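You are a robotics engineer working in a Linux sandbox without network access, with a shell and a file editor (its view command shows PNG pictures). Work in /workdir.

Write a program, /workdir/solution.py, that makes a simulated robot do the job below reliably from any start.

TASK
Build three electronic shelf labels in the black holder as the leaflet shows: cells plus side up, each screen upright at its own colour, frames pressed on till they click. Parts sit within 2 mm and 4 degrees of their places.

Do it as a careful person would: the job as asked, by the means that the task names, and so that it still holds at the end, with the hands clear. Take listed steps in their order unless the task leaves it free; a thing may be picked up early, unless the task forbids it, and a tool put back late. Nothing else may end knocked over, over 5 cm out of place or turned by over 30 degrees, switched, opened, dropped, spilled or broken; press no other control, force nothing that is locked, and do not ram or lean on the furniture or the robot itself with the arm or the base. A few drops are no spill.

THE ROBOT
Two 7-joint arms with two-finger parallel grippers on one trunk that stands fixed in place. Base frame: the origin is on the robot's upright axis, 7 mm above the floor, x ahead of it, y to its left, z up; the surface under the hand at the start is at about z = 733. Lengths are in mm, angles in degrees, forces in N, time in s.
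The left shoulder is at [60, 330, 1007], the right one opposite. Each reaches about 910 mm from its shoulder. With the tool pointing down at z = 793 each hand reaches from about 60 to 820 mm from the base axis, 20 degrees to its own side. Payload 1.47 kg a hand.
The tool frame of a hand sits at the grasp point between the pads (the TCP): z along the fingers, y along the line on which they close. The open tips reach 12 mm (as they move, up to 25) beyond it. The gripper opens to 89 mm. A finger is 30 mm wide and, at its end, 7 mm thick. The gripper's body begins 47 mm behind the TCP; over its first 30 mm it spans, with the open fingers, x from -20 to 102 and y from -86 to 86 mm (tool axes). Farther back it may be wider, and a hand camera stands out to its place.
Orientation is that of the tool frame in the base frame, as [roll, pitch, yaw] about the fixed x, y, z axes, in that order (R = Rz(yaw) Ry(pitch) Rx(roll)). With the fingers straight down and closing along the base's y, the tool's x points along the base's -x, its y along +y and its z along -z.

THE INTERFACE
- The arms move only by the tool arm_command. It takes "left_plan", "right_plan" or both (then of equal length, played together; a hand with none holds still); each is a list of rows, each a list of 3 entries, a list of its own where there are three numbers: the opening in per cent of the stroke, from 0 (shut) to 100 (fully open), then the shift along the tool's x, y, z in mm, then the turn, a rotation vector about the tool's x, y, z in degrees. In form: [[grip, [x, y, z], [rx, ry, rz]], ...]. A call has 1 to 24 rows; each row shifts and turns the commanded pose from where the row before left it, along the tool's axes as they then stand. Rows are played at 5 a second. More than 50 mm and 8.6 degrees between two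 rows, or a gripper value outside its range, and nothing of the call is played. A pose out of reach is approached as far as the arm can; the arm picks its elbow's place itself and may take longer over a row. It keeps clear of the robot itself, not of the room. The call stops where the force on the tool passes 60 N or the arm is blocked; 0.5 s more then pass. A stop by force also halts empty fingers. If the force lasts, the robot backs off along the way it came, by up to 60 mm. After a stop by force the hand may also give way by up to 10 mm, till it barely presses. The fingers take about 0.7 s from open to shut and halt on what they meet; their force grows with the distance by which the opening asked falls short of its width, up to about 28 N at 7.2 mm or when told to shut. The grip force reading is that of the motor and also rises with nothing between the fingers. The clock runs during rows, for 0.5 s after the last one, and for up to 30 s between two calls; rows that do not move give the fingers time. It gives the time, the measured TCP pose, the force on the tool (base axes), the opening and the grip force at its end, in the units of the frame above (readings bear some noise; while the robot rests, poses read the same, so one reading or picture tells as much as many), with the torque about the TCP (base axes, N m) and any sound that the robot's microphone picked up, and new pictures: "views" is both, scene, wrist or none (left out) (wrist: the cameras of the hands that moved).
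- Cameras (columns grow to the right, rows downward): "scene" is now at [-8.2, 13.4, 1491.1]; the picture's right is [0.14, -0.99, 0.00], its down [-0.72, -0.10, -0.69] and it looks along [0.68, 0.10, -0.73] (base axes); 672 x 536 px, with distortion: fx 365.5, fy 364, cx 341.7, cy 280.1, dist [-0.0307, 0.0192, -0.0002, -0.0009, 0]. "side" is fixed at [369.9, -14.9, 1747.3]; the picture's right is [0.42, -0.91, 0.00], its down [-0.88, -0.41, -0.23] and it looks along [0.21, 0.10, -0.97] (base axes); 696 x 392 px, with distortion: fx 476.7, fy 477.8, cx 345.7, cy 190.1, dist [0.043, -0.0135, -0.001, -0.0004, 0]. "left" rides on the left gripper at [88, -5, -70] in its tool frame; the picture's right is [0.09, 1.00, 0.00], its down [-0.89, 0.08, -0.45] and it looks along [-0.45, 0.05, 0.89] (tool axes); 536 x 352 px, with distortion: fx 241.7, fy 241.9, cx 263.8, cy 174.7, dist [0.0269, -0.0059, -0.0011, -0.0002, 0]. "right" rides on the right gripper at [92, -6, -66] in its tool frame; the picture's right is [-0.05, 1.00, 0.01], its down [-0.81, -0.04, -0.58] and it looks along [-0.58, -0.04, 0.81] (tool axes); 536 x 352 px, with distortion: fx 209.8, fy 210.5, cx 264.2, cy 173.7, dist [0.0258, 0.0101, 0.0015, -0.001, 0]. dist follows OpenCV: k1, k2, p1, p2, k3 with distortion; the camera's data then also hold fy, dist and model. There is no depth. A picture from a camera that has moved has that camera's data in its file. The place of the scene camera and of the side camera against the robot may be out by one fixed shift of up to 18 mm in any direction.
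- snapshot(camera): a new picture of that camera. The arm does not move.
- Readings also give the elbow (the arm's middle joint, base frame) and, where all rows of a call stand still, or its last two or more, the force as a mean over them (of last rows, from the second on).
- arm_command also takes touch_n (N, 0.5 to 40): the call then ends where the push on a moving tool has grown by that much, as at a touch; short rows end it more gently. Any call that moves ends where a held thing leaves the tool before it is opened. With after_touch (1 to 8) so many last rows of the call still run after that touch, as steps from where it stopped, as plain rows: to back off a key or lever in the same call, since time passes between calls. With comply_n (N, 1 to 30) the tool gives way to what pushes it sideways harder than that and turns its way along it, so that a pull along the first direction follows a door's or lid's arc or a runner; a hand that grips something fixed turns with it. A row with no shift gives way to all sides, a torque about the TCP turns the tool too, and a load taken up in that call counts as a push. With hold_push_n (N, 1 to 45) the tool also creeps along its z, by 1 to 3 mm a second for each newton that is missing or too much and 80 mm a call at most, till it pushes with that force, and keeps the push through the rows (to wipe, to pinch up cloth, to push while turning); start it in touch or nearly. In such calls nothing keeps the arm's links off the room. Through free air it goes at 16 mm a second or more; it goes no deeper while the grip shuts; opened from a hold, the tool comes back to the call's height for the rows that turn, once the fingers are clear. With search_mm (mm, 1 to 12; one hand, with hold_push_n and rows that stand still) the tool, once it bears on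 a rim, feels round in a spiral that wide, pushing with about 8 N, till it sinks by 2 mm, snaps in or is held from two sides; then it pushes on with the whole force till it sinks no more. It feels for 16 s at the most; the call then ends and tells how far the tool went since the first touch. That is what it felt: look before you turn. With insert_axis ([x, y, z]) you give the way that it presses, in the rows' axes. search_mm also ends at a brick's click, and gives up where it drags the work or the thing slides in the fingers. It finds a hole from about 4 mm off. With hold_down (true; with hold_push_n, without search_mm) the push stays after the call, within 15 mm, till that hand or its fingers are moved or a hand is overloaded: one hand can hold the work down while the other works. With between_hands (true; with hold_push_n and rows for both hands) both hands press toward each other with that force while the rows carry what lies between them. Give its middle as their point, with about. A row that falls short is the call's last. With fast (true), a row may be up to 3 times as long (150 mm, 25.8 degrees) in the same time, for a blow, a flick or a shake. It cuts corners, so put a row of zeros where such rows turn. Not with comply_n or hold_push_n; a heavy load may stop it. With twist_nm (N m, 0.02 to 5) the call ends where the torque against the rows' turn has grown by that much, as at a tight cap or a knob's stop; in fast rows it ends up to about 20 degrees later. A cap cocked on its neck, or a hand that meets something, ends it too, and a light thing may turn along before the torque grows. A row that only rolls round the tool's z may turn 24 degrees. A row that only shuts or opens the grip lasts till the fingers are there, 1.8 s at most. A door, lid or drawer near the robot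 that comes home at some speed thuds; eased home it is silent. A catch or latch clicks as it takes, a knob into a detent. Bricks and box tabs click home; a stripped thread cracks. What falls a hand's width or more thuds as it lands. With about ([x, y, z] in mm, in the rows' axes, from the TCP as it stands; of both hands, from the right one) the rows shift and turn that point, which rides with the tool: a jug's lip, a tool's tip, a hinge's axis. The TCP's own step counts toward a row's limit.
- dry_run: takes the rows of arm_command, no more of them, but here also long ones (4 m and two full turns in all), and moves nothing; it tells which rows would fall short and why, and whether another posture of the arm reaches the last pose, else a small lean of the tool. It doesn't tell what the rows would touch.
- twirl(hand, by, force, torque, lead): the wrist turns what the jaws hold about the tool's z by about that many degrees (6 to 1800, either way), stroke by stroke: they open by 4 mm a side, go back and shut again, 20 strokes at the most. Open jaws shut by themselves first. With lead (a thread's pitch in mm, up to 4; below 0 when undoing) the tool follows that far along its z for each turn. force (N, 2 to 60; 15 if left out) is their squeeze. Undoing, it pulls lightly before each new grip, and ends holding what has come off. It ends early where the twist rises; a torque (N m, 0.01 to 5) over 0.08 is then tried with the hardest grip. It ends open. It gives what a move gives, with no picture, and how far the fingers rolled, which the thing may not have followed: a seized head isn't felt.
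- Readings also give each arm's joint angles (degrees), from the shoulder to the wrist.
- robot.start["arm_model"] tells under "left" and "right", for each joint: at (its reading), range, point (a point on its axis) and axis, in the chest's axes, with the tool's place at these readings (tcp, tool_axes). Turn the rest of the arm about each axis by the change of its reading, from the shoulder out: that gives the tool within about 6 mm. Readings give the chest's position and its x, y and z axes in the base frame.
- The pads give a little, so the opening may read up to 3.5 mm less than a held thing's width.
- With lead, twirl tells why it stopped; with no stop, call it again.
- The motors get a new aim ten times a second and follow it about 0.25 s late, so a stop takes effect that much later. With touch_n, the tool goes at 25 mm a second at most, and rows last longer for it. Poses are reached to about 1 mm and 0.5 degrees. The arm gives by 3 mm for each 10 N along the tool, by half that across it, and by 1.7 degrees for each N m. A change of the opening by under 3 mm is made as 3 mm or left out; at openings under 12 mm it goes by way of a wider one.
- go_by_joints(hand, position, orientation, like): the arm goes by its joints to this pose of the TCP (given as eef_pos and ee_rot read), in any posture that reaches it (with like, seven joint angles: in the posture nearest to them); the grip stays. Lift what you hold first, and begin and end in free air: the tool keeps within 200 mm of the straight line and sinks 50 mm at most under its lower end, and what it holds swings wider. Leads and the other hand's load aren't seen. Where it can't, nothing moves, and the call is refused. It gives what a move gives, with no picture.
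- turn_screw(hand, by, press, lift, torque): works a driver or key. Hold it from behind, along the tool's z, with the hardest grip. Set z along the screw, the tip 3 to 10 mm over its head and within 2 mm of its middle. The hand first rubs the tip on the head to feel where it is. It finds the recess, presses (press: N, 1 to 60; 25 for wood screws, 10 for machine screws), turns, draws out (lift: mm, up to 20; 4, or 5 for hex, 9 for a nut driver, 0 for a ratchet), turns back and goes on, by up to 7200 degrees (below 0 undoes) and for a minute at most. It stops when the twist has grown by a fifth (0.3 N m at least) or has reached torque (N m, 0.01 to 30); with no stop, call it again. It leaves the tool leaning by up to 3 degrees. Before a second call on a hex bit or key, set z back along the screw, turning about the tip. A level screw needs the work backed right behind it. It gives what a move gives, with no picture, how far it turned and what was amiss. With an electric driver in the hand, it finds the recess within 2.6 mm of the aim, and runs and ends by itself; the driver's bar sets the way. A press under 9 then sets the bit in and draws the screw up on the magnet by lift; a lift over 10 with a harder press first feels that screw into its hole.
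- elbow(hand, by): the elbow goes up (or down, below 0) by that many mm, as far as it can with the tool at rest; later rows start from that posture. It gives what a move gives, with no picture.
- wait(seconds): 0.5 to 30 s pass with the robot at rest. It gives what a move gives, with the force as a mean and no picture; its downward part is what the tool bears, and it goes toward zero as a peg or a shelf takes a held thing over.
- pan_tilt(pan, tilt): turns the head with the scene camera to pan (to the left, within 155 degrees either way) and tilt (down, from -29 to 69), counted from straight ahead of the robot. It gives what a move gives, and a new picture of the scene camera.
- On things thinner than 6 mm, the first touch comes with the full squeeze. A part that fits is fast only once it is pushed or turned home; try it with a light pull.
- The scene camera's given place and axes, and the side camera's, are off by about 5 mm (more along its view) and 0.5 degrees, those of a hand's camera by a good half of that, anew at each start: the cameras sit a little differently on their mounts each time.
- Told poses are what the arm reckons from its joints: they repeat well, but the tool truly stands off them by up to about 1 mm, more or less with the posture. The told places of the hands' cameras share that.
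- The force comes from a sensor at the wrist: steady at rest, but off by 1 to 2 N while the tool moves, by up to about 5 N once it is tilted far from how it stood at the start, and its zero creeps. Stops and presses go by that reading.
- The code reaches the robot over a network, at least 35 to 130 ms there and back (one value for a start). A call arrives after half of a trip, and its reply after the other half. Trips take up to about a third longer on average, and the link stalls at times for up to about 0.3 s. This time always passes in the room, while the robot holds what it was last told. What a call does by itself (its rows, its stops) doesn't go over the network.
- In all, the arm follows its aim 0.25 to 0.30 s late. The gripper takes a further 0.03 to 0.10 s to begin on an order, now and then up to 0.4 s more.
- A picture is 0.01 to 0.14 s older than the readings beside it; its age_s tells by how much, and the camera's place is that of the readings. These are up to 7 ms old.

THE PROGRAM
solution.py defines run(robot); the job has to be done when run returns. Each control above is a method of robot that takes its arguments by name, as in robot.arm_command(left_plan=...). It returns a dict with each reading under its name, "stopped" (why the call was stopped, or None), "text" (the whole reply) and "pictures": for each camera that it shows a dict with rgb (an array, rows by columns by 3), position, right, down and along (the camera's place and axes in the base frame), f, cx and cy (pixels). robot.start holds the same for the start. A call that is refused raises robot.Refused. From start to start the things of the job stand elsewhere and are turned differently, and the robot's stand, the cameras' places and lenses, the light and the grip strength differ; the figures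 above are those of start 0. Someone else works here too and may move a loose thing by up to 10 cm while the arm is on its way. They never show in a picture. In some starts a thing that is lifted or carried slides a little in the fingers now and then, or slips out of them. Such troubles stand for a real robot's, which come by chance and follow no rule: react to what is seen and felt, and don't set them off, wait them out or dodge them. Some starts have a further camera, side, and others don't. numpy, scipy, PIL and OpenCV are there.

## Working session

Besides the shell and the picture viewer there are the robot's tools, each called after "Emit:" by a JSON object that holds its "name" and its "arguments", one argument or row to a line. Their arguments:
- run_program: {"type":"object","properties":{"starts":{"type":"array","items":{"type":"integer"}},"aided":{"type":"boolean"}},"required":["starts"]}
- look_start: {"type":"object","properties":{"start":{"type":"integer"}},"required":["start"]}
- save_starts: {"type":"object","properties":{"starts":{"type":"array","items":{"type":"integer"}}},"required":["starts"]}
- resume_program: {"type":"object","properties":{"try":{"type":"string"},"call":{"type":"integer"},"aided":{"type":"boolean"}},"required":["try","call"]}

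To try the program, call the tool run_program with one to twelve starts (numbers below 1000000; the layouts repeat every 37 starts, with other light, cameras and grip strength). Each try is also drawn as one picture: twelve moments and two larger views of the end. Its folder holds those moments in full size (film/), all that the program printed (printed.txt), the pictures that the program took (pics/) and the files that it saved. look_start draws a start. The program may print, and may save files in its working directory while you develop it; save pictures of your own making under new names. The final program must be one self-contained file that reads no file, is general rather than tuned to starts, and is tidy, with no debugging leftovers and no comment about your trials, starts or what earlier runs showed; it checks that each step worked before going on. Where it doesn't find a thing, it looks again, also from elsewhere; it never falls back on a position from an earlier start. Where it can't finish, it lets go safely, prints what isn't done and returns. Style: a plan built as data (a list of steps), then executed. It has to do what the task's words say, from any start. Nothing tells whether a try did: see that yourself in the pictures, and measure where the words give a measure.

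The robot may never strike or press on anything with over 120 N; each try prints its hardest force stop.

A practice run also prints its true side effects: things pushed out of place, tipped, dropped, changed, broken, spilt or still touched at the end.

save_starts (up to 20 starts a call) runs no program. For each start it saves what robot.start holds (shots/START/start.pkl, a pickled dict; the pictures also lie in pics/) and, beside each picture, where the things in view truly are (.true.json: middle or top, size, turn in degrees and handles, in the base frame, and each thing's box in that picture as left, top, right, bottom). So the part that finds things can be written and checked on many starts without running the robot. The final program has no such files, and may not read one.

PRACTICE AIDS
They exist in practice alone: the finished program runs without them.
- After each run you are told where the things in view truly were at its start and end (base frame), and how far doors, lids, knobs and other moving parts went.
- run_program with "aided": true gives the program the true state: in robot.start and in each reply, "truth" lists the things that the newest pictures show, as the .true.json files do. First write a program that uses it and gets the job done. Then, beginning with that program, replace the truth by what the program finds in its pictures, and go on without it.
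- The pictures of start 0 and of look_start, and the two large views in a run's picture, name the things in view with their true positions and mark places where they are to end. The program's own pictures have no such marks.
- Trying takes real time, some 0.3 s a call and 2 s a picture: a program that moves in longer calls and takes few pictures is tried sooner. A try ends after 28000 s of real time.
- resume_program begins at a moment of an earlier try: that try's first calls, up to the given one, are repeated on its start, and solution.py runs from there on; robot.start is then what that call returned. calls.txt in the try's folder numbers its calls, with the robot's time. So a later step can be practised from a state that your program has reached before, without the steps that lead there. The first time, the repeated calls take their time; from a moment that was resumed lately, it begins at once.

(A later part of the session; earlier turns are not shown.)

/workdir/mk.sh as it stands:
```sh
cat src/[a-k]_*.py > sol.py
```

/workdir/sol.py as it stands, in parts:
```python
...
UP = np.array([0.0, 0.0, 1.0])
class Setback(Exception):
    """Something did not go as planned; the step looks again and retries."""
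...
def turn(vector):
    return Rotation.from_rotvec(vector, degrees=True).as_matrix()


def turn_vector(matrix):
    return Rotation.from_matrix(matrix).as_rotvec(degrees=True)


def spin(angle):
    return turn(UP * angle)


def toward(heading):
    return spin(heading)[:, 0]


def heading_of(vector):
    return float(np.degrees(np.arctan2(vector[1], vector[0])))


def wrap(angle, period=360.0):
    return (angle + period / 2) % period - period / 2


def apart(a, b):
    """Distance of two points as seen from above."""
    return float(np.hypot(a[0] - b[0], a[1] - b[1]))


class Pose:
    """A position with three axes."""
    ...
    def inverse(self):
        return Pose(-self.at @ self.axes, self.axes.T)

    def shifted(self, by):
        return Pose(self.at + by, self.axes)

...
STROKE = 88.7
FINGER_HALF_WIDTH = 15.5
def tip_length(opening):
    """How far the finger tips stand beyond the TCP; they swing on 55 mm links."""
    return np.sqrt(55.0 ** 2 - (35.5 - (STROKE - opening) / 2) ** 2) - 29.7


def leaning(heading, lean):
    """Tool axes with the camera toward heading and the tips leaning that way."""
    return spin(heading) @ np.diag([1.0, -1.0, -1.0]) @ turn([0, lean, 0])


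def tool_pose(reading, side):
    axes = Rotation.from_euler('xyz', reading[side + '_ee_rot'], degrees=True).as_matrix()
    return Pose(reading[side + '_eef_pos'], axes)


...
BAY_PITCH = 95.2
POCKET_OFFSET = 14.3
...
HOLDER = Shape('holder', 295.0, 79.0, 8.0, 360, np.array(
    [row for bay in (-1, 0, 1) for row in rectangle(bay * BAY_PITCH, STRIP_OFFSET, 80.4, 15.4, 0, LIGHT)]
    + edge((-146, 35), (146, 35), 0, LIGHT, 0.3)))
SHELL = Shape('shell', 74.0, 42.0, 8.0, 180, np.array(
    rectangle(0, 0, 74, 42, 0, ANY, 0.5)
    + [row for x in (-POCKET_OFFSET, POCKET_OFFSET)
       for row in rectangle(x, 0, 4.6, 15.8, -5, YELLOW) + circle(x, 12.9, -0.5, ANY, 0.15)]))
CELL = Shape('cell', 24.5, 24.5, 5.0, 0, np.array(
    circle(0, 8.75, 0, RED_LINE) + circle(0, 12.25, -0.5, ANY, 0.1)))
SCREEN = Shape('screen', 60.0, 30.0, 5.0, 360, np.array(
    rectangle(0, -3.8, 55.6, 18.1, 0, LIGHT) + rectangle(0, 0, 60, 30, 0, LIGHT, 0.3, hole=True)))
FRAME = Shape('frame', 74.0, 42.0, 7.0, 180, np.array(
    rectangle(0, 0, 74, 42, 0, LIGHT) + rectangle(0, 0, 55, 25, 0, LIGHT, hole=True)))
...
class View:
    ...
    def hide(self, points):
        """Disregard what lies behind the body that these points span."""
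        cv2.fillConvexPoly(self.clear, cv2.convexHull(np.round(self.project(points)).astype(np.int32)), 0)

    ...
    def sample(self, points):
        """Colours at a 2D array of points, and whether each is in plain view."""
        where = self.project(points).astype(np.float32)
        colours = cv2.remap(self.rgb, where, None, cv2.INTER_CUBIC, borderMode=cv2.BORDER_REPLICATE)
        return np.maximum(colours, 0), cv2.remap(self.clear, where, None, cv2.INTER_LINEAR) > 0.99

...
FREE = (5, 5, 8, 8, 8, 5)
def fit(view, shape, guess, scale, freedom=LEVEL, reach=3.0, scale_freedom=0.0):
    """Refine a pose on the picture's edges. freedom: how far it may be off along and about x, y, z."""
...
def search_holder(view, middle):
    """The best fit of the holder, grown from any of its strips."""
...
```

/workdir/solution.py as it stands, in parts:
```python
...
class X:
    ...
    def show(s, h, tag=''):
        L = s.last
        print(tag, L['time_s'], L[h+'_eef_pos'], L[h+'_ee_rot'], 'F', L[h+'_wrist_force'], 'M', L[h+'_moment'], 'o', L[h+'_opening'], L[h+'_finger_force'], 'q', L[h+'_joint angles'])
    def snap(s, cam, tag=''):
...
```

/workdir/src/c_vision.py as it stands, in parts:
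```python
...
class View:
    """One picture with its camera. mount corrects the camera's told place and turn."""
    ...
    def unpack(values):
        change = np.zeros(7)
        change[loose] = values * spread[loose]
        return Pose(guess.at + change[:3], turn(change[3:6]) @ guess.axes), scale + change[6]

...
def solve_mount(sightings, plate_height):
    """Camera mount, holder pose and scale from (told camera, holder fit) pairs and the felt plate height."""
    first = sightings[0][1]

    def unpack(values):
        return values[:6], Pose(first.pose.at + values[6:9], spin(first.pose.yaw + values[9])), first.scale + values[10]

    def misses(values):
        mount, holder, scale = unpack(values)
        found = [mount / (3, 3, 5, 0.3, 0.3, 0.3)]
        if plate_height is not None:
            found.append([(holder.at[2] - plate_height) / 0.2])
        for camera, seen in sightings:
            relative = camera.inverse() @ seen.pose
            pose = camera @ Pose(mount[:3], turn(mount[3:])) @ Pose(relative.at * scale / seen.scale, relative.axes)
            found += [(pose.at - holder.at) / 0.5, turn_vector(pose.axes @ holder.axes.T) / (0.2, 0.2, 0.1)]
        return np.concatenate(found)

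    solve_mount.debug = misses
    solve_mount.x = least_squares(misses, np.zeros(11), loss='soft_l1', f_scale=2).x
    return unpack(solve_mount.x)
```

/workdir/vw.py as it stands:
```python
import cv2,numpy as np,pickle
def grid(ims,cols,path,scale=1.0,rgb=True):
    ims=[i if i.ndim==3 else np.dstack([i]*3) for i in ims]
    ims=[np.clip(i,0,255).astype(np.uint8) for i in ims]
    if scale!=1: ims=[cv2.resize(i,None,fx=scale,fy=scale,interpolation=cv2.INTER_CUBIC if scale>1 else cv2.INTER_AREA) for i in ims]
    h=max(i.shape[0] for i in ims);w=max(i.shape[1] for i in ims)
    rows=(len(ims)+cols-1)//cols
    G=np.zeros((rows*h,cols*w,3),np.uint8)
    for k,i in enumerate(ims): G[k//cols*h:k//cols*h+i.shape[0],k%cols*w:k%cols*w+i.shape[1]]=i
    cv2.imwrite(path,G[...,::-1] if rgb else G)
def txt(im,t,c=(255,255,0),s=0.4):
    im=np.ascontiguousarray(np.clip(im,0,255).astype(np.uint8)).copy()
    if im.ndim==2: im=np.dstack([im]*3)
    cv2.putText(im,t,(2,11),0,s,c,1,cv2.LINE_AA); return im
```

```bash
cd /workdir && python3 - <<'E'
p='src/c_vision.py';s=open(p).read()
s=s.replace('''    solve_mount.debug = misses
    solve_mount.x = least_squares(misses, np.zeros(11), loss='soft_l1', f_scale=2).x
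    return unpack(solve_mount.x)
''','''    return unpack(least_squares(misses, np.zeros(11), loss='soft_l1', f_scale=2).x)
''')
open(p,'w').write(s)
E
cat > src/d_hand.py <<'E'

# ---------------------------------------------------------------- moving

WRIST_OFFSET = (76.0, 247.0)
WRIST_RANGE = (175.0, 638.0)
REST_POSTURE = (-15, 0, 0, 130, 0, 60, 0)
STILL = [0.0, 0.0, 0.0]


class Hand:
    """One arm. aim is the pose that the robot's rows start from."""

    def __init__(self, robot, side):
        self.robot, self.side = robot, side
        self.outward = 1 if side == 'left' else -1
        chest = Pose(robot.start['chest position'], np.transpose(robot.start['chest axes']))
        self.shoulder = chest(robot.start['arm_model'][side]['point'][0])
        self.rest = Pose(self.shoulder + (360, 130 * self.outward, 50), leaning(0, 0))
        self.reading = robot.start
        self.aim = self.pose
        self.asked_opening = min(self.opening, STROKE)
        self.mount = np.zeros(6)

    @property
    def pose(self):
        return tool_pose(self.reading, self.side)

    @property
    def opening(self):
        return self.reading[self.side + '_opening']

    @property
    def force(self):
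        return np.array(self.reading[self.side + '_wrist_force'])

    def stretch(self, pose):
        """Distance from shoulder to wrist with the tool at this pose."""
        arm = pose.at - WRIST_OFFSET[1] * pose.axes[:, 2] - self.shoulder
        axial = arm @ pose.axes[:, 2]
        return float(np.hypot(np.sqrt(max(arm @ arm - axial ** 2, 0)) - WRIST_OFFSET[0], axial))

    def twist(self, pose):
        """Roughly the last joint's angle at this pose."""
        return wrap(heading_of(pose.axes[:, 1]) + 90 - heading_of(pose.at - self.shoulder) + 25 * self.outward)

    def within_reach(self, pose):
        """The pose, drawn in or pushed out as far as the arm needs."""
        outward = toward(heading_of(pose.at - self.shoulder))
        for _ in range(200):
            stretch = self.stretch(pose)
            if WRIST_RANGE[0] <= stretch <= WRIST_RANGE[1]:
                break
            pose = pose.shifted(outward * (3 if stretch < WRIST_RANGE[0] else -3))
        return pose

    def _rows(self, goals, step, angle_step=8.0):
        rows, last = [], self.aim
        for goal in goals:
            start = last
            swing = (self.twist(goal) - self.twist(start)
                     + wrap(heading_of(goal.at - self.shoulder) - heading_of(start.at - self.shoulder)))
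            nod = turn_vector((spin(swing) @ start.axes).T @ goal.axes)
            count = int(max(np.linalg.norm(goal.at - start.at) / step, (abs(swing) + np.linalg.norm(nod)) / angle_step)) + 1
            for share in np.arange(1, count + 1) / count:
                pose = Pose(start.at + share * (goal.at - start.at), spin(share * swing) @ start.axes @ turn(share * nod))
                change, last = last.inverse() @ pose, pose
                rows.append([100 * self.asked_opening / STROKE, change.at.tolist(), turn_vector(change.axes).tolist()])
        return rows

    def _play(self, rows, **options):
        for first in range(0, len(rows), 24):
            self.reading = self.robot.arm_command(**{self.side + '_plan': rows[first:first + 24]}, **options)
            if self.reading['stopped']:
                self.aim = self.pose
                return False
        return True

    def can_follow(self, goals):
        reply = self.robot.dry_run(**{self.side + '_plan': self._rows(goals, 1000, 60)[:24]})
        return not reply.get(self.side + ' hand would fall short')

    def try_move(self, *goals, step=40.0, **options):
        """Pass through the goals; False if something stopped the hand."""
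        if not self._play(self._rows(goals, step), **options):
            return False
        miss = self.pose.at - goals[-1].at
        if np.linalg.norm(miss) > 5:
            self.aim = self.pose
            return False
        self.aim = goals[-1]
        return True

    def move(self, *goals, **options):
        if not self.try_move(*goals, **options):
            raise Setback(f"the {self.side} hand did not get there ({self.reading['stopped'] or 'out of reach'})")
        miss = turn_vector(self.pose.axes @ self.aim.axes.T)
        self.aim = Pose(self.aim.at + 0.3 * (self.pose.at - self.aim.at), turn(0.3 * miss) @ self.aim.axes)

    def settle(self, goal, tolerance):
        """Every move ends a little off; hop until one ends close to the goal."""
        for hop in range(12):
            miss = self.pose.at - goal.at
            if np.linalg.norm(miss * (1, 1, 0.4)) < tolerance * (1 + hop / 12):
                return
            self.move(goal.shifted(3 * UP), goal, step=3)

    def pause(self, rows=2):
        return self._play([[100 * self.asked_opening / STROKE, STILL, STILL]] * rows)

    def set_opening(self, opening):
        self.asked_opening = float(np.clip(opening, 0, STROKE))
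        self.pause()

    def look(self):
        self.pause(1)
        picture = self.robot.snapshot(camera=self.side)['pictures'][self.side]
        return View(picture, self.mount, self.pose, self.opening)

    def reset_posture(self):
        """Row by row the joints drift toward their limits; this undoes that."""
        angles = Rotation.from_matrix(self.rest.axes).as_euler('xyz', degrees=True)
        self.reading = self.robot.go_by_joints(hand=self.side, position=self.rest.at.tolist(),
                                               orientation=angles.tolist(), like=list(REST_POSTURE))
        self.aim = self.pose
E
cat > src/m1.py <<'E'

np.set_printoptions(precision=2,suppress=True,linewidth=200)
def run(robot):
    for side in ('left','right'):
        h=Hand(robot,side)
        h.move(Pose([*h.pose.at[:2],h.rest.at[2]],h.pose.axes),Pose(h.rest.at,h.pose.axes))
        print(h.reading[side+'_joint angles'],h.reading[side+'_elbow'],h.reading['time_s'])
        h.reset_posture()
        print(h.reading['text'][:200].replace('\n','|'),h.pose.at-h.rest.at,h.reading[side+'_joint angles'],h.reading[side+'_elbow'])
        for p,hd,ln in (((450,100,830),0,25),((450,300,830),0,30),((700,0,830),0,25),((450,100,830),80,25),((450,100,830),-100,25)):
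            g=Pose(np.array(p)*(1,h.outward,1),leaning(hd*h.outward,ln));hi=h.within_reach(g.shifted(170*UP))
            r=robot.dry_run(**{side+'_plan':h._rows([hi,g],1000,60)});print({k:v for k,v in r.items() if k!='text'})
            print(h.try_move(hi,g),p,hd,ln,round(h.stretch(g)),round(h.twist(g)),h.reading[side+'_joint angles'],h.reading[side+'_elbow'],h.reading['time_s'])
            h.try_move(hi,h.rest);print('   back',h.reading[side+'_joint angles'],h.reading['time_s'],end=' ')
            h.reset_posture();print(h.reading[side+'_joint angles'],h.reading['time_s'])
E
sh mk.sh; cat sol.py src/m1.py > solution.py
```

```text
(no output)
```

Emit:
{"name": "run_program", "arguments": {
  "starts": [1]
}}

```text
start 1: the program ran to its end; ended at 108 s after 44 calls; force stops 0; side effects: none; picture: runs/009_start1/film.png
truly, at the start (base frame, mm): label back shell middle [467.0, 227.0, 737.0], turned -125.0 degrees; coin cell middle [570.0, 214.0, 748.0], turned -87.0 degrees; coin cell middle [556.0, -257.0, 748.0], turned 66.0 degrees; white price screen middle [506.0, 105.0, 748.0], turned -101.0 degrees; label back shell middle [430.0, 122.0, 737.0], turned -97.0 degrees; coin cell middle [628.0, 220.0, 748.0], turned 99.0 degrees; coin cell middle [611.0, -261.0, 748.0], turned -84.0 degrees; yellow price screen middle [505.0, -81.0, 748.0], turned 84.0 degrees; label back shell middle [408.0, -18.0, 737.0], turned -128.0 degrees; coin cell middle [673.0, 224.0, 748.0], turned 68.0 degrees; coin cell middle [664.0, -266.0, 748.0], turned -86.0 degrees; red price screen middle [499.0, 14.0, 748.0], turned 112.0 degrees; label front frame middle [396.0, -135.0, 735.0], turned 84.0 degrees; label front frame middle [368.0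, -242.0, 735.0], turned -114.0 degrees; label front frame middle [466.0, -279.0, 735.0], turned -150.0 degrees; cell board middle [623.0, 220.0, 738.0], turned -86.0 degrees
truly, at the end (base frame, mm): label back shell middle [467.0, 227.0, 737.0], turned -125.0 degrees; coin cell middle [570.0, 214.0, 748.0], turned -87.0 degrees; coin cell middle [556.0, -257.0, 748.0], turned 66.0 degrees; white price screen middle [506.0, 105.0, 748.0], turned -101.0 degrees; label back shell middle [430.0, 122.0, 737.0], turned -97.0 degrees; coin cell middle [628.0, 220.0, 748.0], turned 99.0 degrees; coin cell middle [611.0, -261.0, 748.0], turned -84.0 degrees; yellow price screen middle [505.0, -81.0, 748.0], turned 84.0 degrees; label back shell middle [408.0, -18.0, 737.0], turned -128.0 degrees; coin cell middle [673.0, 224.0, 748.0], turned 68.0 degrees; coin cell middle [664.0, -266.0, 748.0], turned -86.0 degrees; red price screen middle [499.0, 14.0, 748.0], turned 112.0 degrees; label front frame middle [396.0, -135.0, 735.0], turned 84.0 degrees; label front frame middle [368.0, -242.0, 735.0], turned -114.0 degrees; label front frame middle [466.0, -279.0, 735.0], turned -150.0 degrees; green header board middle [368.0, -419.0, 772.0], turned -107.0 degrees
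 53.4] [283.9, 232.8, 1178.2] 28.7
   back [-14.9, -18.5, -4.0, 120.9, -1.2, 77.7, -18.8] 33.9 [-15.1, -18.6, -4.1, 120.8, -1.3, 77.9, -18.5] 35.6
{'stopped': None, 'every row is in reach': '', 'pictures': {}}
True (450, 100, 830) 80 25 429 136 [-11.9, 30.5, 58.2, 116.8, -48.5, 73.0, 152.3] [238.0, 321.9, 1245.1] 40.1
   back [-17.1, -18.7, -2.3, 120.9, -0.7, 77.8, -19.3] 44.6 [-17.1, -18.7, -2.2, 121.0, -0.8, 77.7, -19.0] 45.5
{'stopped': None, 'every row is in reach': '', 'pictures': {}}
True (450, 100, 830) -100 25 354 -44 [20.9, 7.9, 1.6, 134.8, 40.5, 39.1, -109.9] [145.9, 295.9, 1290.0] 50.4
   back [-15.5, -18.9, -3.8, 121.3, -1.3, 77.4, -18.6] 55.3 [-15.4, -19.0, -3.7, 121.3, -1.3, 77.4, -18.6] 56.1
[58.3, -43.6, -55.3, 118.6, -34.3, 89.9, -167.8] [2.0, -506.1, 1240.0] 58.6
time_s: 62.3|left_eef_pos: [420.2, 459.6, 1057.3]|left_ee_rot: [-179.9, -0.2, 0.1]|left_wrist_force: [0.1, -0.4, -0.3]|left_moment: [0.06, 0.02, 0.01]|left_opening: 88.8|left_finger_force: 0.0|left_jo [ 0.06 -0.47  0.1 ] [-15.7, -18.9, -3.5, 121.3, -1.3, 77.4, -18.8] [15.1, -321.0, 1300.9]
{'stopped': None, 'every row is in reach': '', 'pictures': {}}
True (450, 100, 830) 0 25 296 -56 [-35.5, 7.4, 65.7, 143.9, -61.1, 20.8, 84.8] [135.9, -326.0, 1295.0] 66.2
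   back [-15.5, -18.9, -3.9, 121.1, -0.7, 77.7, -19.1] 70.0 [-15.6, -19.0, -3.7, 121.4, -1.3, 77.4, -18.7] 70.9
{'stopped': None, 'every row is in reach': '', 'pictures': {}}
True (450, 300, 830) 0 30 203 -29 [-15.8, -7.7, 24.6, 167.5, 8.7, -9.9, 0.4] [73.8, -311.2, 1304.0] 73.7
   back [-13.6, -18.8, -5.3, 120.9, -1.8, 78.0, -18.3] 76.6 [-13.6, -18.8, -5.2, 120.9, -1.8, 78.0, -18.3] 77.4
{'stopped': None, 'every row is in reach': '', 'pictures': {}}
True (700, 0, 830) 0 25 559 -52 [20.2, 45.2, 12.1, 82.3, -35.8, 35.2, 53.5] [285.1, -234.8, 1177.1] 82.2
   back [-16.8, -18.9, -3.0, 121.2, -0.7, 77.4, -19.3] 86.6 [-16.7, -18.9, -2.8, 121.2, -0.8, 77.4, -19.0] 87.5
{'stopped': None, 'every row is in reach': '', 'pictures': {}}
True (450, 100, 830) 80 25 430 -136 [-12.0, 29.9, 58.1, 117.3, -47.9, 72.3, 151.7] [236.1, -321.9, 1247.1] 92.2
   back [-16.7, -18.8, -2.6, 121.0, -1.0, 77.9, -18.9] 96.8 [-16.7, -18.6, -2.6, 120.9, -1.0, 77.9, -18.8] 97.7
{'stopped': None, 'every row is in reach': '', 'pictures': {}}
True (450, 100, 830) -100 25 354 44 [21.6, 7.7, 0.9, 135.0, 41.2, 39.0, -110.7] [145.0, -296.0, 1289.9] 102.6
   back [-15.1, -19.0, -4.2, 121.3, -1.1, 77.5, -19.0] 107.5 [-15.1, -19.0, -4.2, 121.4, -1.2, 77.5, -18.9] 108.3
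```

```bash
cd /workdir && sed -i 's/ + 25 \* self.outward)/)/' src/d_hand.py && cat > src/m2.py <<'E'

import pickle
np.set_printoptions(precision=2,suppress=True,linewidth=200)
LOG=[]
def look(h,tag):
    v=h.look();LOG.append((tag,v));return v
def nip(w): return np.array([-FINGER_HALF_WIDTH,0,tip_length(w)])
def stance(at,hd,ln,w):
    R=leaning(hd,ln);return Pose(at-R@nip(w),R)
def camstance(h,at,hd,ln=30):
    R=leaning(hd,ln);return h.within_reach(Pose(at-R@(90,0,-66),R))
def touch(h,g):
    h.move(g.shifted(9*UP));h.pause(3);f0=h.force[2]
    ok=h.try_move(g.shifted(-9*UP),step=.8,touch_n=2);h.pause(3)
    z=h.pose(nip(h.opening))[2]+(h.force[2]-f0)/2.3;print('   touch',ok,'%.2f'%z,'F%.1f'%(h.force[2]-f0))
    h.move(g.shifted(12*UP));return z
def setup(robot,side):
    H={s:Hand(robot,s) for s in ('left','right')}
    for h in H.values():
        h.move(Pose([*h.pose.at[:2],h.rest.at[2]],h.pose.axes),Pose(h.rest.at,h.pose.axes));h.reset_posture()
    h=H[side]
    h.move(camstance(h,np.array([620,100*h.outward,1130]),0));v=look(h,'find')
    f=search_holder(v,np.r_[v.camera.at[:2],745]);S=[];P=f.pose
    for u,vv,z,dh,ln in ((-110,-40,240,0,30),(110,-40,240,0,30),(30,-60,200,45,30),(-30,-60,200,-45,30),(0,10,180,0,12)):
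        h.move(camstance(h,P((u,vv,z)),P.yaw+90+dh,ln));v=look(h,'cal')
        g=search_holder(v,P.at);g=fit(v,HOLDER,g.pose,g.scale,(8,8,8,2,2,3));S.append((v.told,g));print('q%.2f'%g.quality,end=' ')
    m,P,k=solve_mount(S,None);print(m,P.at,P.yaw,k)
    h.set_opening(40)
    z=touch(h,stance(P((0,0,0)),P.yaw+90,20,40))
    m,P,k=solve_mount(S,z+.5);print(m,P.at,P.yaw,k);h.mount=m
    return h,P,k
def run(robot):
  try:
    h,P,k=setup(robot,'left')
    for ln in (0,5,10,20,30,45):
        print(ln,end='');touch(h,stance(P((0,-12,0)),P.yaw+90,ln,40))
    T=[]
    for t in robot.start['truth']:
        if not any(t['centre']==u['centre'] for u in T): T.append(t)
    def near(name,n=0): return sorted([t for t in T if name in t['name']],key=lambda t:apart(t['centre'],P((-150,-100,0))))[n]
    bay=P@Pose((-BAY_PITCH*k,0,0))
    for shape,t,depth,y0,seat,stop in ((SHELL,near('shell'),5,-4,(0,0,8),0),(CELL,near('coin'),4.2,-3.5,(-POCKET_OFFSET,0,8),8.6),(CELL,near('coin',1),4.2,-3.5,(POCKET_OFFSET,0,8),8.6),(SCREEN,near('white'),3.5,-3.5,(0,0,13),2.9),(FRAME,near('frame'),3.5,-4,(0,0,15),0)):
        ln=20;w=shape.length*k;name=shape.name
        yaw=P.yaw if shape is CELL else P.yaw+wrap(t['yaw']-P.yaw,shape.period)
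        part=Pose(t['centre'][:2]+[t['foot_top_z'][0]+shape.height*k],spin(yaw))
        grip=stance(np.array([0,y0,-depth]),90,ln,w)
        def hover(p): return Pose([*p((0,-50,0))[:2],P.at[2]+36],p.axes)@grip
        h.move(h.pose.shifted(40*UP));h.set_opening(w+12);h.move(hover(part))
        v=look(h,name+' pre');f=fit(v,shape,part,k);print(name,'q%.2f'%f.quality,f.pose.at-part.at);part=f.pose
        g=part@grip
        h.move(g.shifted(16*UP),g.shifted(7*UP));h.move(g,step=2,touch_n=4);h.settle(g,.5);look(h,name+' open')
        h.set_opening(w-8);print('  held',h.opening,'of %.1f'%w,h.force,h.reading['left_finger_force'],h.pose.at-g.at)
        h.move(g.shifted(6*UP),step=3);h.move(g.shifted((P.at[2]+36-part.at[2])*UP))
        S=bay@Pose(np.array(seat)*k)
        h.move(hover(S),step=25);v=look(h,name+' hover')
        e=h.pose@grip.inverse();f=fit(v,shape,e,k);f2=fit(v,shape,e,k,FREE)
        print('  inhand q%.2f'%f.quality,(e.inverse()@f.pose).at,'yaw%.1f'%(e.inverse()@f.pose).yaw,'free q%.2f'%f2.quality,(e.inverse()@f2.pose).at,turn_vector((e.inverse()@f2.pose).axes))
        held=Pose(f.pose.at,e.axes if shape is CELL else spin(f.pose.yaw-e.yaw)@e.axes);grip2=held.inverse()@h.pose
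        v.hide(held(np.array([(x*shape.length/2,y*shape.width/2,z) for x in(-1.05,1.05) for y in(-1.1,1.1) for z in (0,-shape.height)])*k))
        fh=fit(v,HOLDER,P,k,(2,2,2,0,0,.5));print('  holder q%.2f'%fh.quality,(bay.inverse()@fh.pose@Pose((-BAY_PITCH*k,0,0))).at,fh.pose.yaw-P.yaw)
        b=fh.pose@Pose((-BAY_PITCH*k,0,0))
        if shape is not SHELL:
            fs=fit(v,SHELL,b@Pose((0,0,8*k)),k,(1,1,.5,0,0,1),2);print('  shell q%.2f'%fs.quality,(b.inverse()@fs.pose).at,fs.pose.yaw-b.yaw)
            if shape is CELL: b=Pose([*fs.pose.at[:2],b.at[2]],fs.pose.axes)
        S=b@Pose(np.array(seat)*k);g=(S@grip2);g.at[2]=(S@grip).at[2]+stop
        top=g.shifted((0 if shape is CELL else 8 if stop==0 else 4)*UP)
        h.move(g.shifted(20*UP),top.shifted(3*UP));h.move(top,step=2);h.settle(top,.25);look(h,name+' above');f0=h.force
        if shape is not CELL:
            ok=h.try_move(g.shifted(-UP*(stop==0)),step=1,touch_n=4);h.pause(3);print('  down',ok,h.pose.at-g.at,h.force-f0);look(h,name+' down')
        h.set_opening(w+6);print('  rel',[l for l in h.reading['text'].split('\n') if not l.startswith(('left_','right_','chest','head','time'))])
        h.move(g.shifted(20*UP),hover(S));v=look(h,name+' after')
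        f=fit(v,shape,S,k,FREE);print('  after q%.2f'%f.quality,(S.inverse()@f.pose).at,turn_vector((S.inverse()@f.pose).axes))
    h.set_opening(57*k);g=stance(S((0,0,1.3)),S.yaw+90,20,57*k)
    z=touch(h,g);print('frame top',z+.5-P.at[2])
    g=g.shifted((z-g(nip(57*k))[2])*UP);h.move(g.shifted(UP))
    for d in range(2,20,2):
        h._play(h._rows([g.shifted(-d*UP)],1)+[[100*h.asked_opening/STROKE,STILL,STILL]]*2);h.aim=g.shifted(-d*UP)
        print(d,h.pose.at-g.at,h.force,[l for l in h.reading['text'].split('\n') if not l.startswith(('left_','right_','chest','head','time'))])
        if h.force[2]>42: break
    look(h,'press')
    h.move(g.shifted(20*UP));z=touch(h,g);print('frame top',z+.5-P.at[2]);h.move(hover(S));v=look(h,'end')
    f=fit(v,shape,S,k,FREE);print('  after q%.2f'%f.quality,(S.inverse()@f.pose).at,turn_vector((S.inverse()@f.pose).axes))
  finally:
    pickle.dump([(t,{k:(x.astype(np.uint8) if k in('rgb','clear') else (x.at,x.axes) if isinstance(x,Pose) else x) for k,x in v.__dict__.items()}) for t,v in LOG],open('views.pkl','wb'))
E
cat > lv.py <<'E'
from sol import *
import pickle,glob
from vw import *
np.set_printoptions(precision=2,suppress=True,linewidth=200)
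def load(run):
    out=[]
    for t,d in pickle.load(open(glob.glob(f'runs/{run}/views.pkl')[0],'rb')):
        v=View.__new__(View)
        v.__dict__={k:(x.astype(np.float32) if k in('rgb','clear') else Pose(*x) if isinstance(x,tuple) else x) for k,x in d.items()}
        out.append((t,v))
    return out
def ortho(v,pose,w,h,res,z=0):
    u=(np.arange(int(w/res))+.5)*res-w/2;vv=h/2-(np.arange(int(h/res))+.5)*res
    return v.sample(pose(np.stack(np.broadcast_arrays(u[None,:],vv[:,None],z),-1)))[0]
E
sh mk.sh; cat sol.py src/m2.py > solution.py
```

```text
(no output)
```

Emit:
{"name": "run_program", "arguments": {
  "starts": [1],
  "aided": true
}}

```text
start 1: the program crashed; ended at 258 s after 192 calls; force stops 0; side effects: none; picture: runs/010_start1/film.png
truly, at the start (base frame, mm): label back shell middle [467.0, 227.0, 737.0], turned -125.0 degrees; coin cell middle [570.0, 214.0, 748.0], turned -87.0 degrees; coin cell middle [556.0, -257.0, 748.0], turned 66.0 degrees; white price screen middle [506.0, 105.0, 748.0], turned -101.0 degrees; label back shell middle [430.0, 122.0, 737.0], turned -97.0 degrees; coin cell middle [628.0, 220.0, 748.0], turned 99.0 degrees; coin cell middle [611.0, -261.0, 748.0], turned -84.0 degrees; yellow price screen middle [505.0, -81.0, 748.0], turned 84.0 degrees; label back shell middle [408.0, -18.0, 737.0], turned -128.0 degrees; coin cell middle [673.0, 224.0, 748.0], turned 68.0 degrees; coin cell middle [664.0, -266.0, 748.0], turned -86.0 degrees; red price screen middle [499.0, 14.0, 748.0], turned 112.0 degrees; label front frame middle [396.0, -135.0, 735.0], turned 84.0 degrees; label front frame middle [368.0, -242.0, 735.0], turned -114.0 degrees; label front frame middle [466.0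, -279.0, 735.0], turned -150.0 degrees; cell board middle [623.0, 220.0, 738.0], turned -86.0 degrees
truly, at the end (base frame, mm): label back shell middle [655.0, 101.0, 746.0], turned -95.0 degrees; coin cell middle [657.0, 117.0, 746.0], turned -81.0 degrees; coin cell middle [556.0, -257.0, 748.0], turned 66.0 degrees; white price screen middle [647.0, 97.0, 755.0], turned -95.0 degrees; label back shell middle [430.0, 122.0, 737.0], turned -97.0 degrees; coin cell middle [653.0, 86.0, 748.0], turned 95.0 degrees; coin cell middle [611.0, -261.0, 748.0], turned -84.0 degrees; yellow price screen middle [505.0, -81.0, 748.0], turned 84.0 degrees; label back shell middle [408.0, -18.0, 737.0], turned -128.0 degrees; coin cell middle [673.0, 224.0, 748.0], turned 68.0 degrees; coin cell middle [664.0, -266.0, 748.0], turned -86.0 degrees; red price screen middle [499.0, 14.0, 748.0], turned 112.0 degrees; label front frame middle [396.0, -135.0, 735.0], turned 84.0 degrees; label front frame middle [368.0, -242.0, 735.0], turned -114.0 degrees; label front frame middle [466.0, -279.0, 735.0], turned -150.0 degrees; screen board middle [503.0, 15.0, 738.0], turned -90.0 degrees
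8.93 F0.1
10   touch False 739.02 F0.1
20   touch False 738.95 F0.2
30   touch False 738.85 F-0.1
45   touch False 738.61 F-0.1
shell q0.91 [-0.48 -2.05 -1.64]
  held 79.7 of 76.1 [ 0.  -0.1  0. ] 24.9 [0.41 0.   0.22]
  inhand q0.18 [ 1.45 -3.79 -7.47] yaw-2.3 free q0.43 [ 1.94 -4.62 -7.26] [3.65 0.39 0.36]
  holder q0.28 [-1.09 -1.02 -2.65] 0.023444322370764326
  down False [-0.4  -0.    6.08] [0.  0.1 0.6]
  rel ["left joints allow a turn about the tool's z of: [360.0, 0.0]"]
  after q0.70 [0.37 1.01 0.1 ] [-0.67 -0.18 -0.01]
cell q0.97 [ 0.85 -2.05 -2.96]
  held 25.9 of 25.2 [-0.1 -0.3 -0.5] 19.1 [-0.01 -0.2   0.76]
  inhand q0.95 [ 3.51  2.22 -0.99] yaw0.0 free q0.95 [ 3.53  1.99 -1.42] [-0.75  0.59 -0.  ]
  holder q0.30 [-1.73 -0.8  -2.45] -0.018742761370575067
  shell q0.63 [0.25 0.48 8.18] 0.057675394755193565
  rel ["left joints allow a turn about the tool's z of: [360.0, -10.0]"]
  after q0.95 [-0.5   5.72  0.91] [-0.59  0.4   0.  ]
cell q0.96 [ 0.75 -1.61 -3.06]
  held 25.9 of 25.2 [ 0.3 -0.7 -0.5] 20.2 [ 0.1   0.26 -0.24]
  inhand q0.95 [3.78 2.31 0.05] yaw0.0 free q0.95 [ 3.8   1.97 -0.6 ] [-0.98  0.32 -0.01]
  holder q0.30 [-0.31 -1.86 -2.55] -0.022523368510860564
  shell q0.59 [-0.15  0.65  8.6 ] 0.15427529865937117
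  rel ["left joints allow a turn about the tool's z of: [360.0, 0.0]"]
  after q0.95 [-1.62 -0.11  4.52] [ 12.1  -11.23   0.  ]
screen q0.94 [ 0.39 -1.62 -2.99]
  held 64.3 of 61.7 [ 0.1 -0.4  0. ] 23.1 [-0.02 -0.02  0.29]
  inhand q0.74 [-2.78  2.45 -1.05] yaw0.3 free q0.92 [ 3.61  2.03 -1.85] [-0.63  0.27  0.16]
  holder q0.30 [-0.9  -1.12 -2.24] 0.03131753212706201
  shell q0.56 [0.51 0.57 8.13] 0.06776924785826566
  down True [-0.02  0.02  0.96] [ 0.3 -0.3  2.8]
  rel ["left joints allow a turn about the tool's z of: [360.0, 0.0]"]
  after q0.55 [-1.31 -2.3  -1.59] [-4.87 -3.72  0.35]
Traceback (most recent call last):
  File "solution.py", line 529, in run
    h.move(h.pose.shifted(40*UP));h.set_opening(w+12);h.move(hover(part))
                                                      ~~~~~~^^^^^^^^^^^^^
  File "solution.py", line 452, in move
    raise Setback(f"the {self.side} hand did not get there ({self.reading['stopped'] or 'out of reach'})")
<run_path>.Setback: the left hand did not get there (out of reach)
```

```bash
cd /workdir && head -12 runs/010_start1/printed.txt; python3 - <<'E'
from lv import *
L=load('010*');print([t for t,v in L])
grid([txt(v.rgb,t) for t,v in L if t.startswith(('shell','cell'))][:9],3,'v/a.png')
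E
```

```text
q0.99 q1.00 q0.99 q0.99 q0.99 [ 0.81 -0.73  3.35 -0.14  0.2  -1.81] [645.86  -0.11 746.37] -93.84506524375065 1.025473216307577
   touch False 738.91 F0.3
[-0.84 -1.21  9.69 -0.15  0.21 -1.97] [644.77   0.92 739.45] -93.67920832809094 1.028121360962128
0   touch False 739.25 F0.7
5   touch False 738.93 F0.1
10   touch False 739.02 F0.1
20   touch False 738.95 F0.2
30   touch False 738.85 F-0.1
45   touch False 738.61 F-0.1
shell q0.91 [-0.48 -2.05 -1.64]
  held 79.7 of 76.1 [ 0.  -0.1  0. ] 24.9 [0.41 0.   0.22]
  inhand q0.18 [ 1.45 -3.79 -7.47] yaw-2.3 free q0.43 [ 1.94 -4.62 -7.26] [3.65 0.39 0.36]
['find', 'cal', 'cal', 'cal', 'cal', 'cal', 'shell pre', 'shell open', 'shell hover', 'shell above', 'shell down', 'shell after', 'cell pre', 'cell open', 'cell hover', 'cell above', 'cell after', 'cell pre', 'cell open', 'cell hover', 'cell above', 'cell after', 'screen pre', 'screen open', 'screen hover', 'screen above', 'screen down', 'screen after']
```

View /workdir/v/a.png

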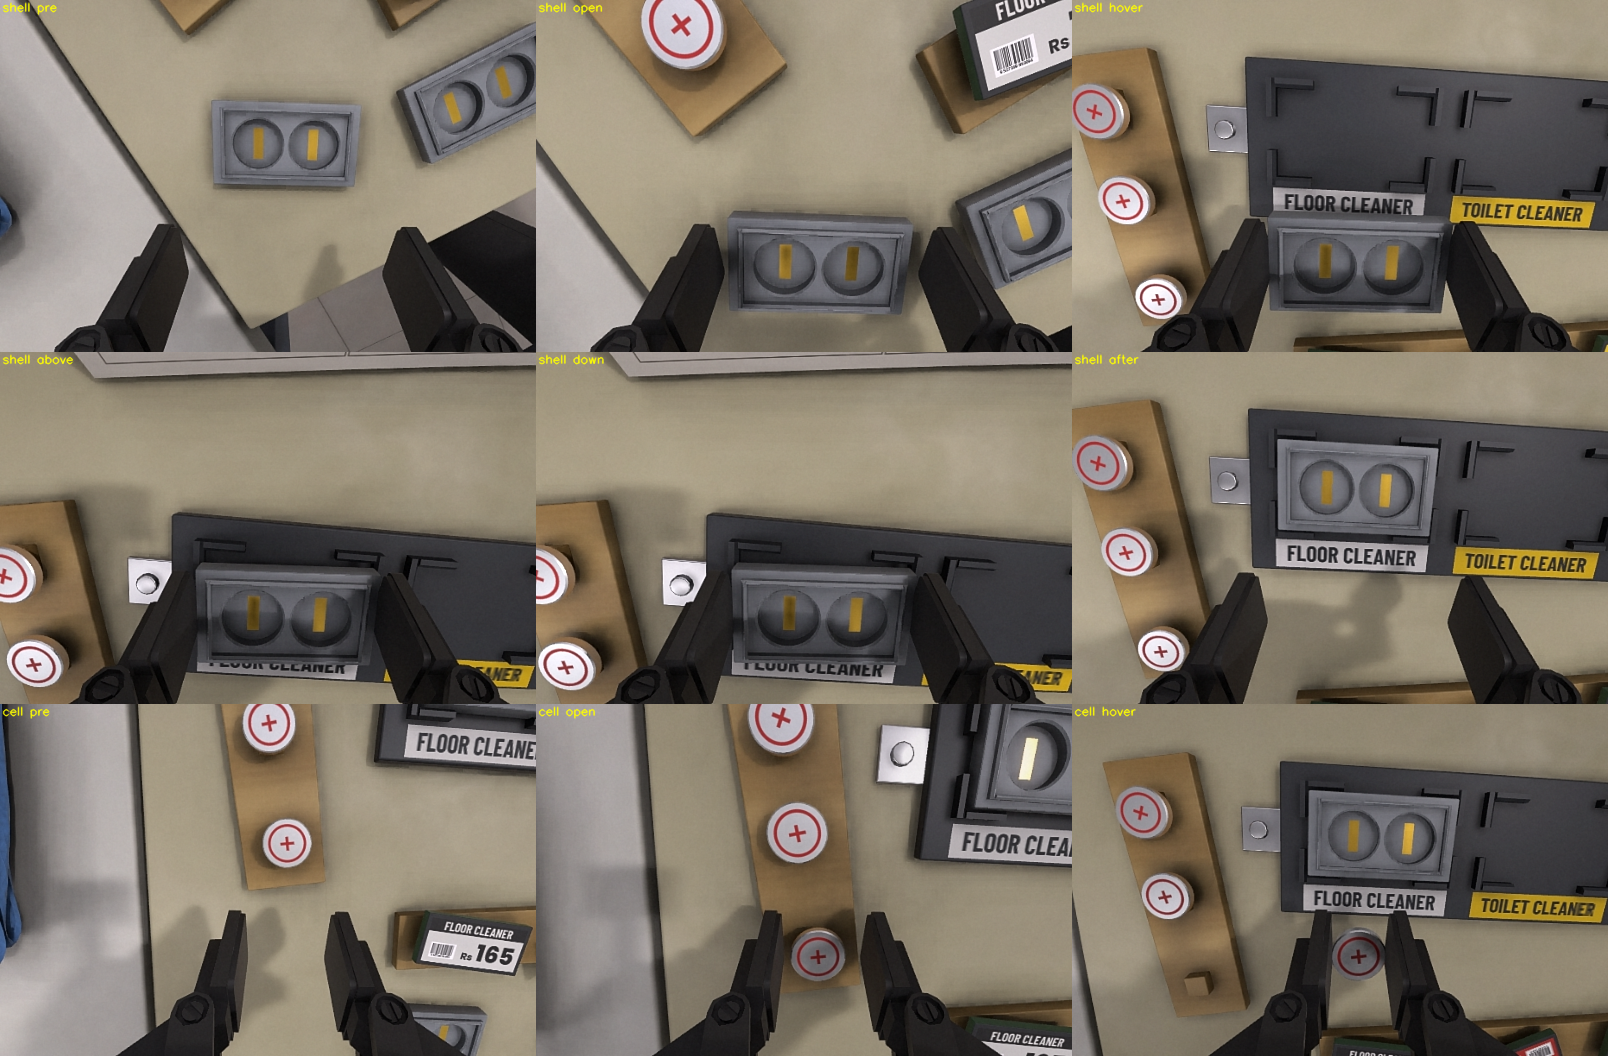

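```bash
cd /workdir && python3 - <<'E'
from lv import *
L=load('010*')
v=L[0][1];f=search_holder(v,np.r_[v.camera.at[:2],745]);S=[];P=f.pose
for t,v in L[1:6]:
    g=search_holder(v,P.at);g=fit(v,HOLDER,g.pose,g.scale,(8,8,8,2,2,3));S.append((v.told,g))
    print(g.quality,v.told.at,g.scale,v.told.at+(g.pose.at-v.told.at)*1.073/g.scale,turn_vector(g.pose.axes@spin(95.4)))
m,P,k=solve_mount(S,None);print(m,P.at,P.yaw,k)
grid([txt(v.rgb,t) for t,v in L[:6]],3,'v/a.png')
E
```

```text
0.9943174559184942 [613.7 114.3 986.3] 1.0526694738920221 [645.38  -3.09 740.33] [-0.11 -0.38 -0.22]
0.9962678735830712 [ 592.3 -104.2  986.6] 1.053072533647103 [656.72  98.68 740.24] [-0.19 -0.05 -0.26]
0.9915842274163965 [579.4 -23.7 947.1] 1.0464274694582698 [648.01  -1.93 739.97] [-0.46  0.19 -0.29]
0.9939723598865612 [589.3  37.4 946.6] 1.047413382150057 [643.78  -2.81 740.03] [-0.06 -0.18 -0.25]
0.9929073104694287 [653.8   0.4 927.1] 1.048036936483861 [646.46  -3.27 741.19] [-0.27 -1.54 -0.18]
[ 0.81 -0.73  3.35 -0.14  0.2  -1.81] [645.86  -0.11 746.37] -93.84506524375065 1.025473216307577
```

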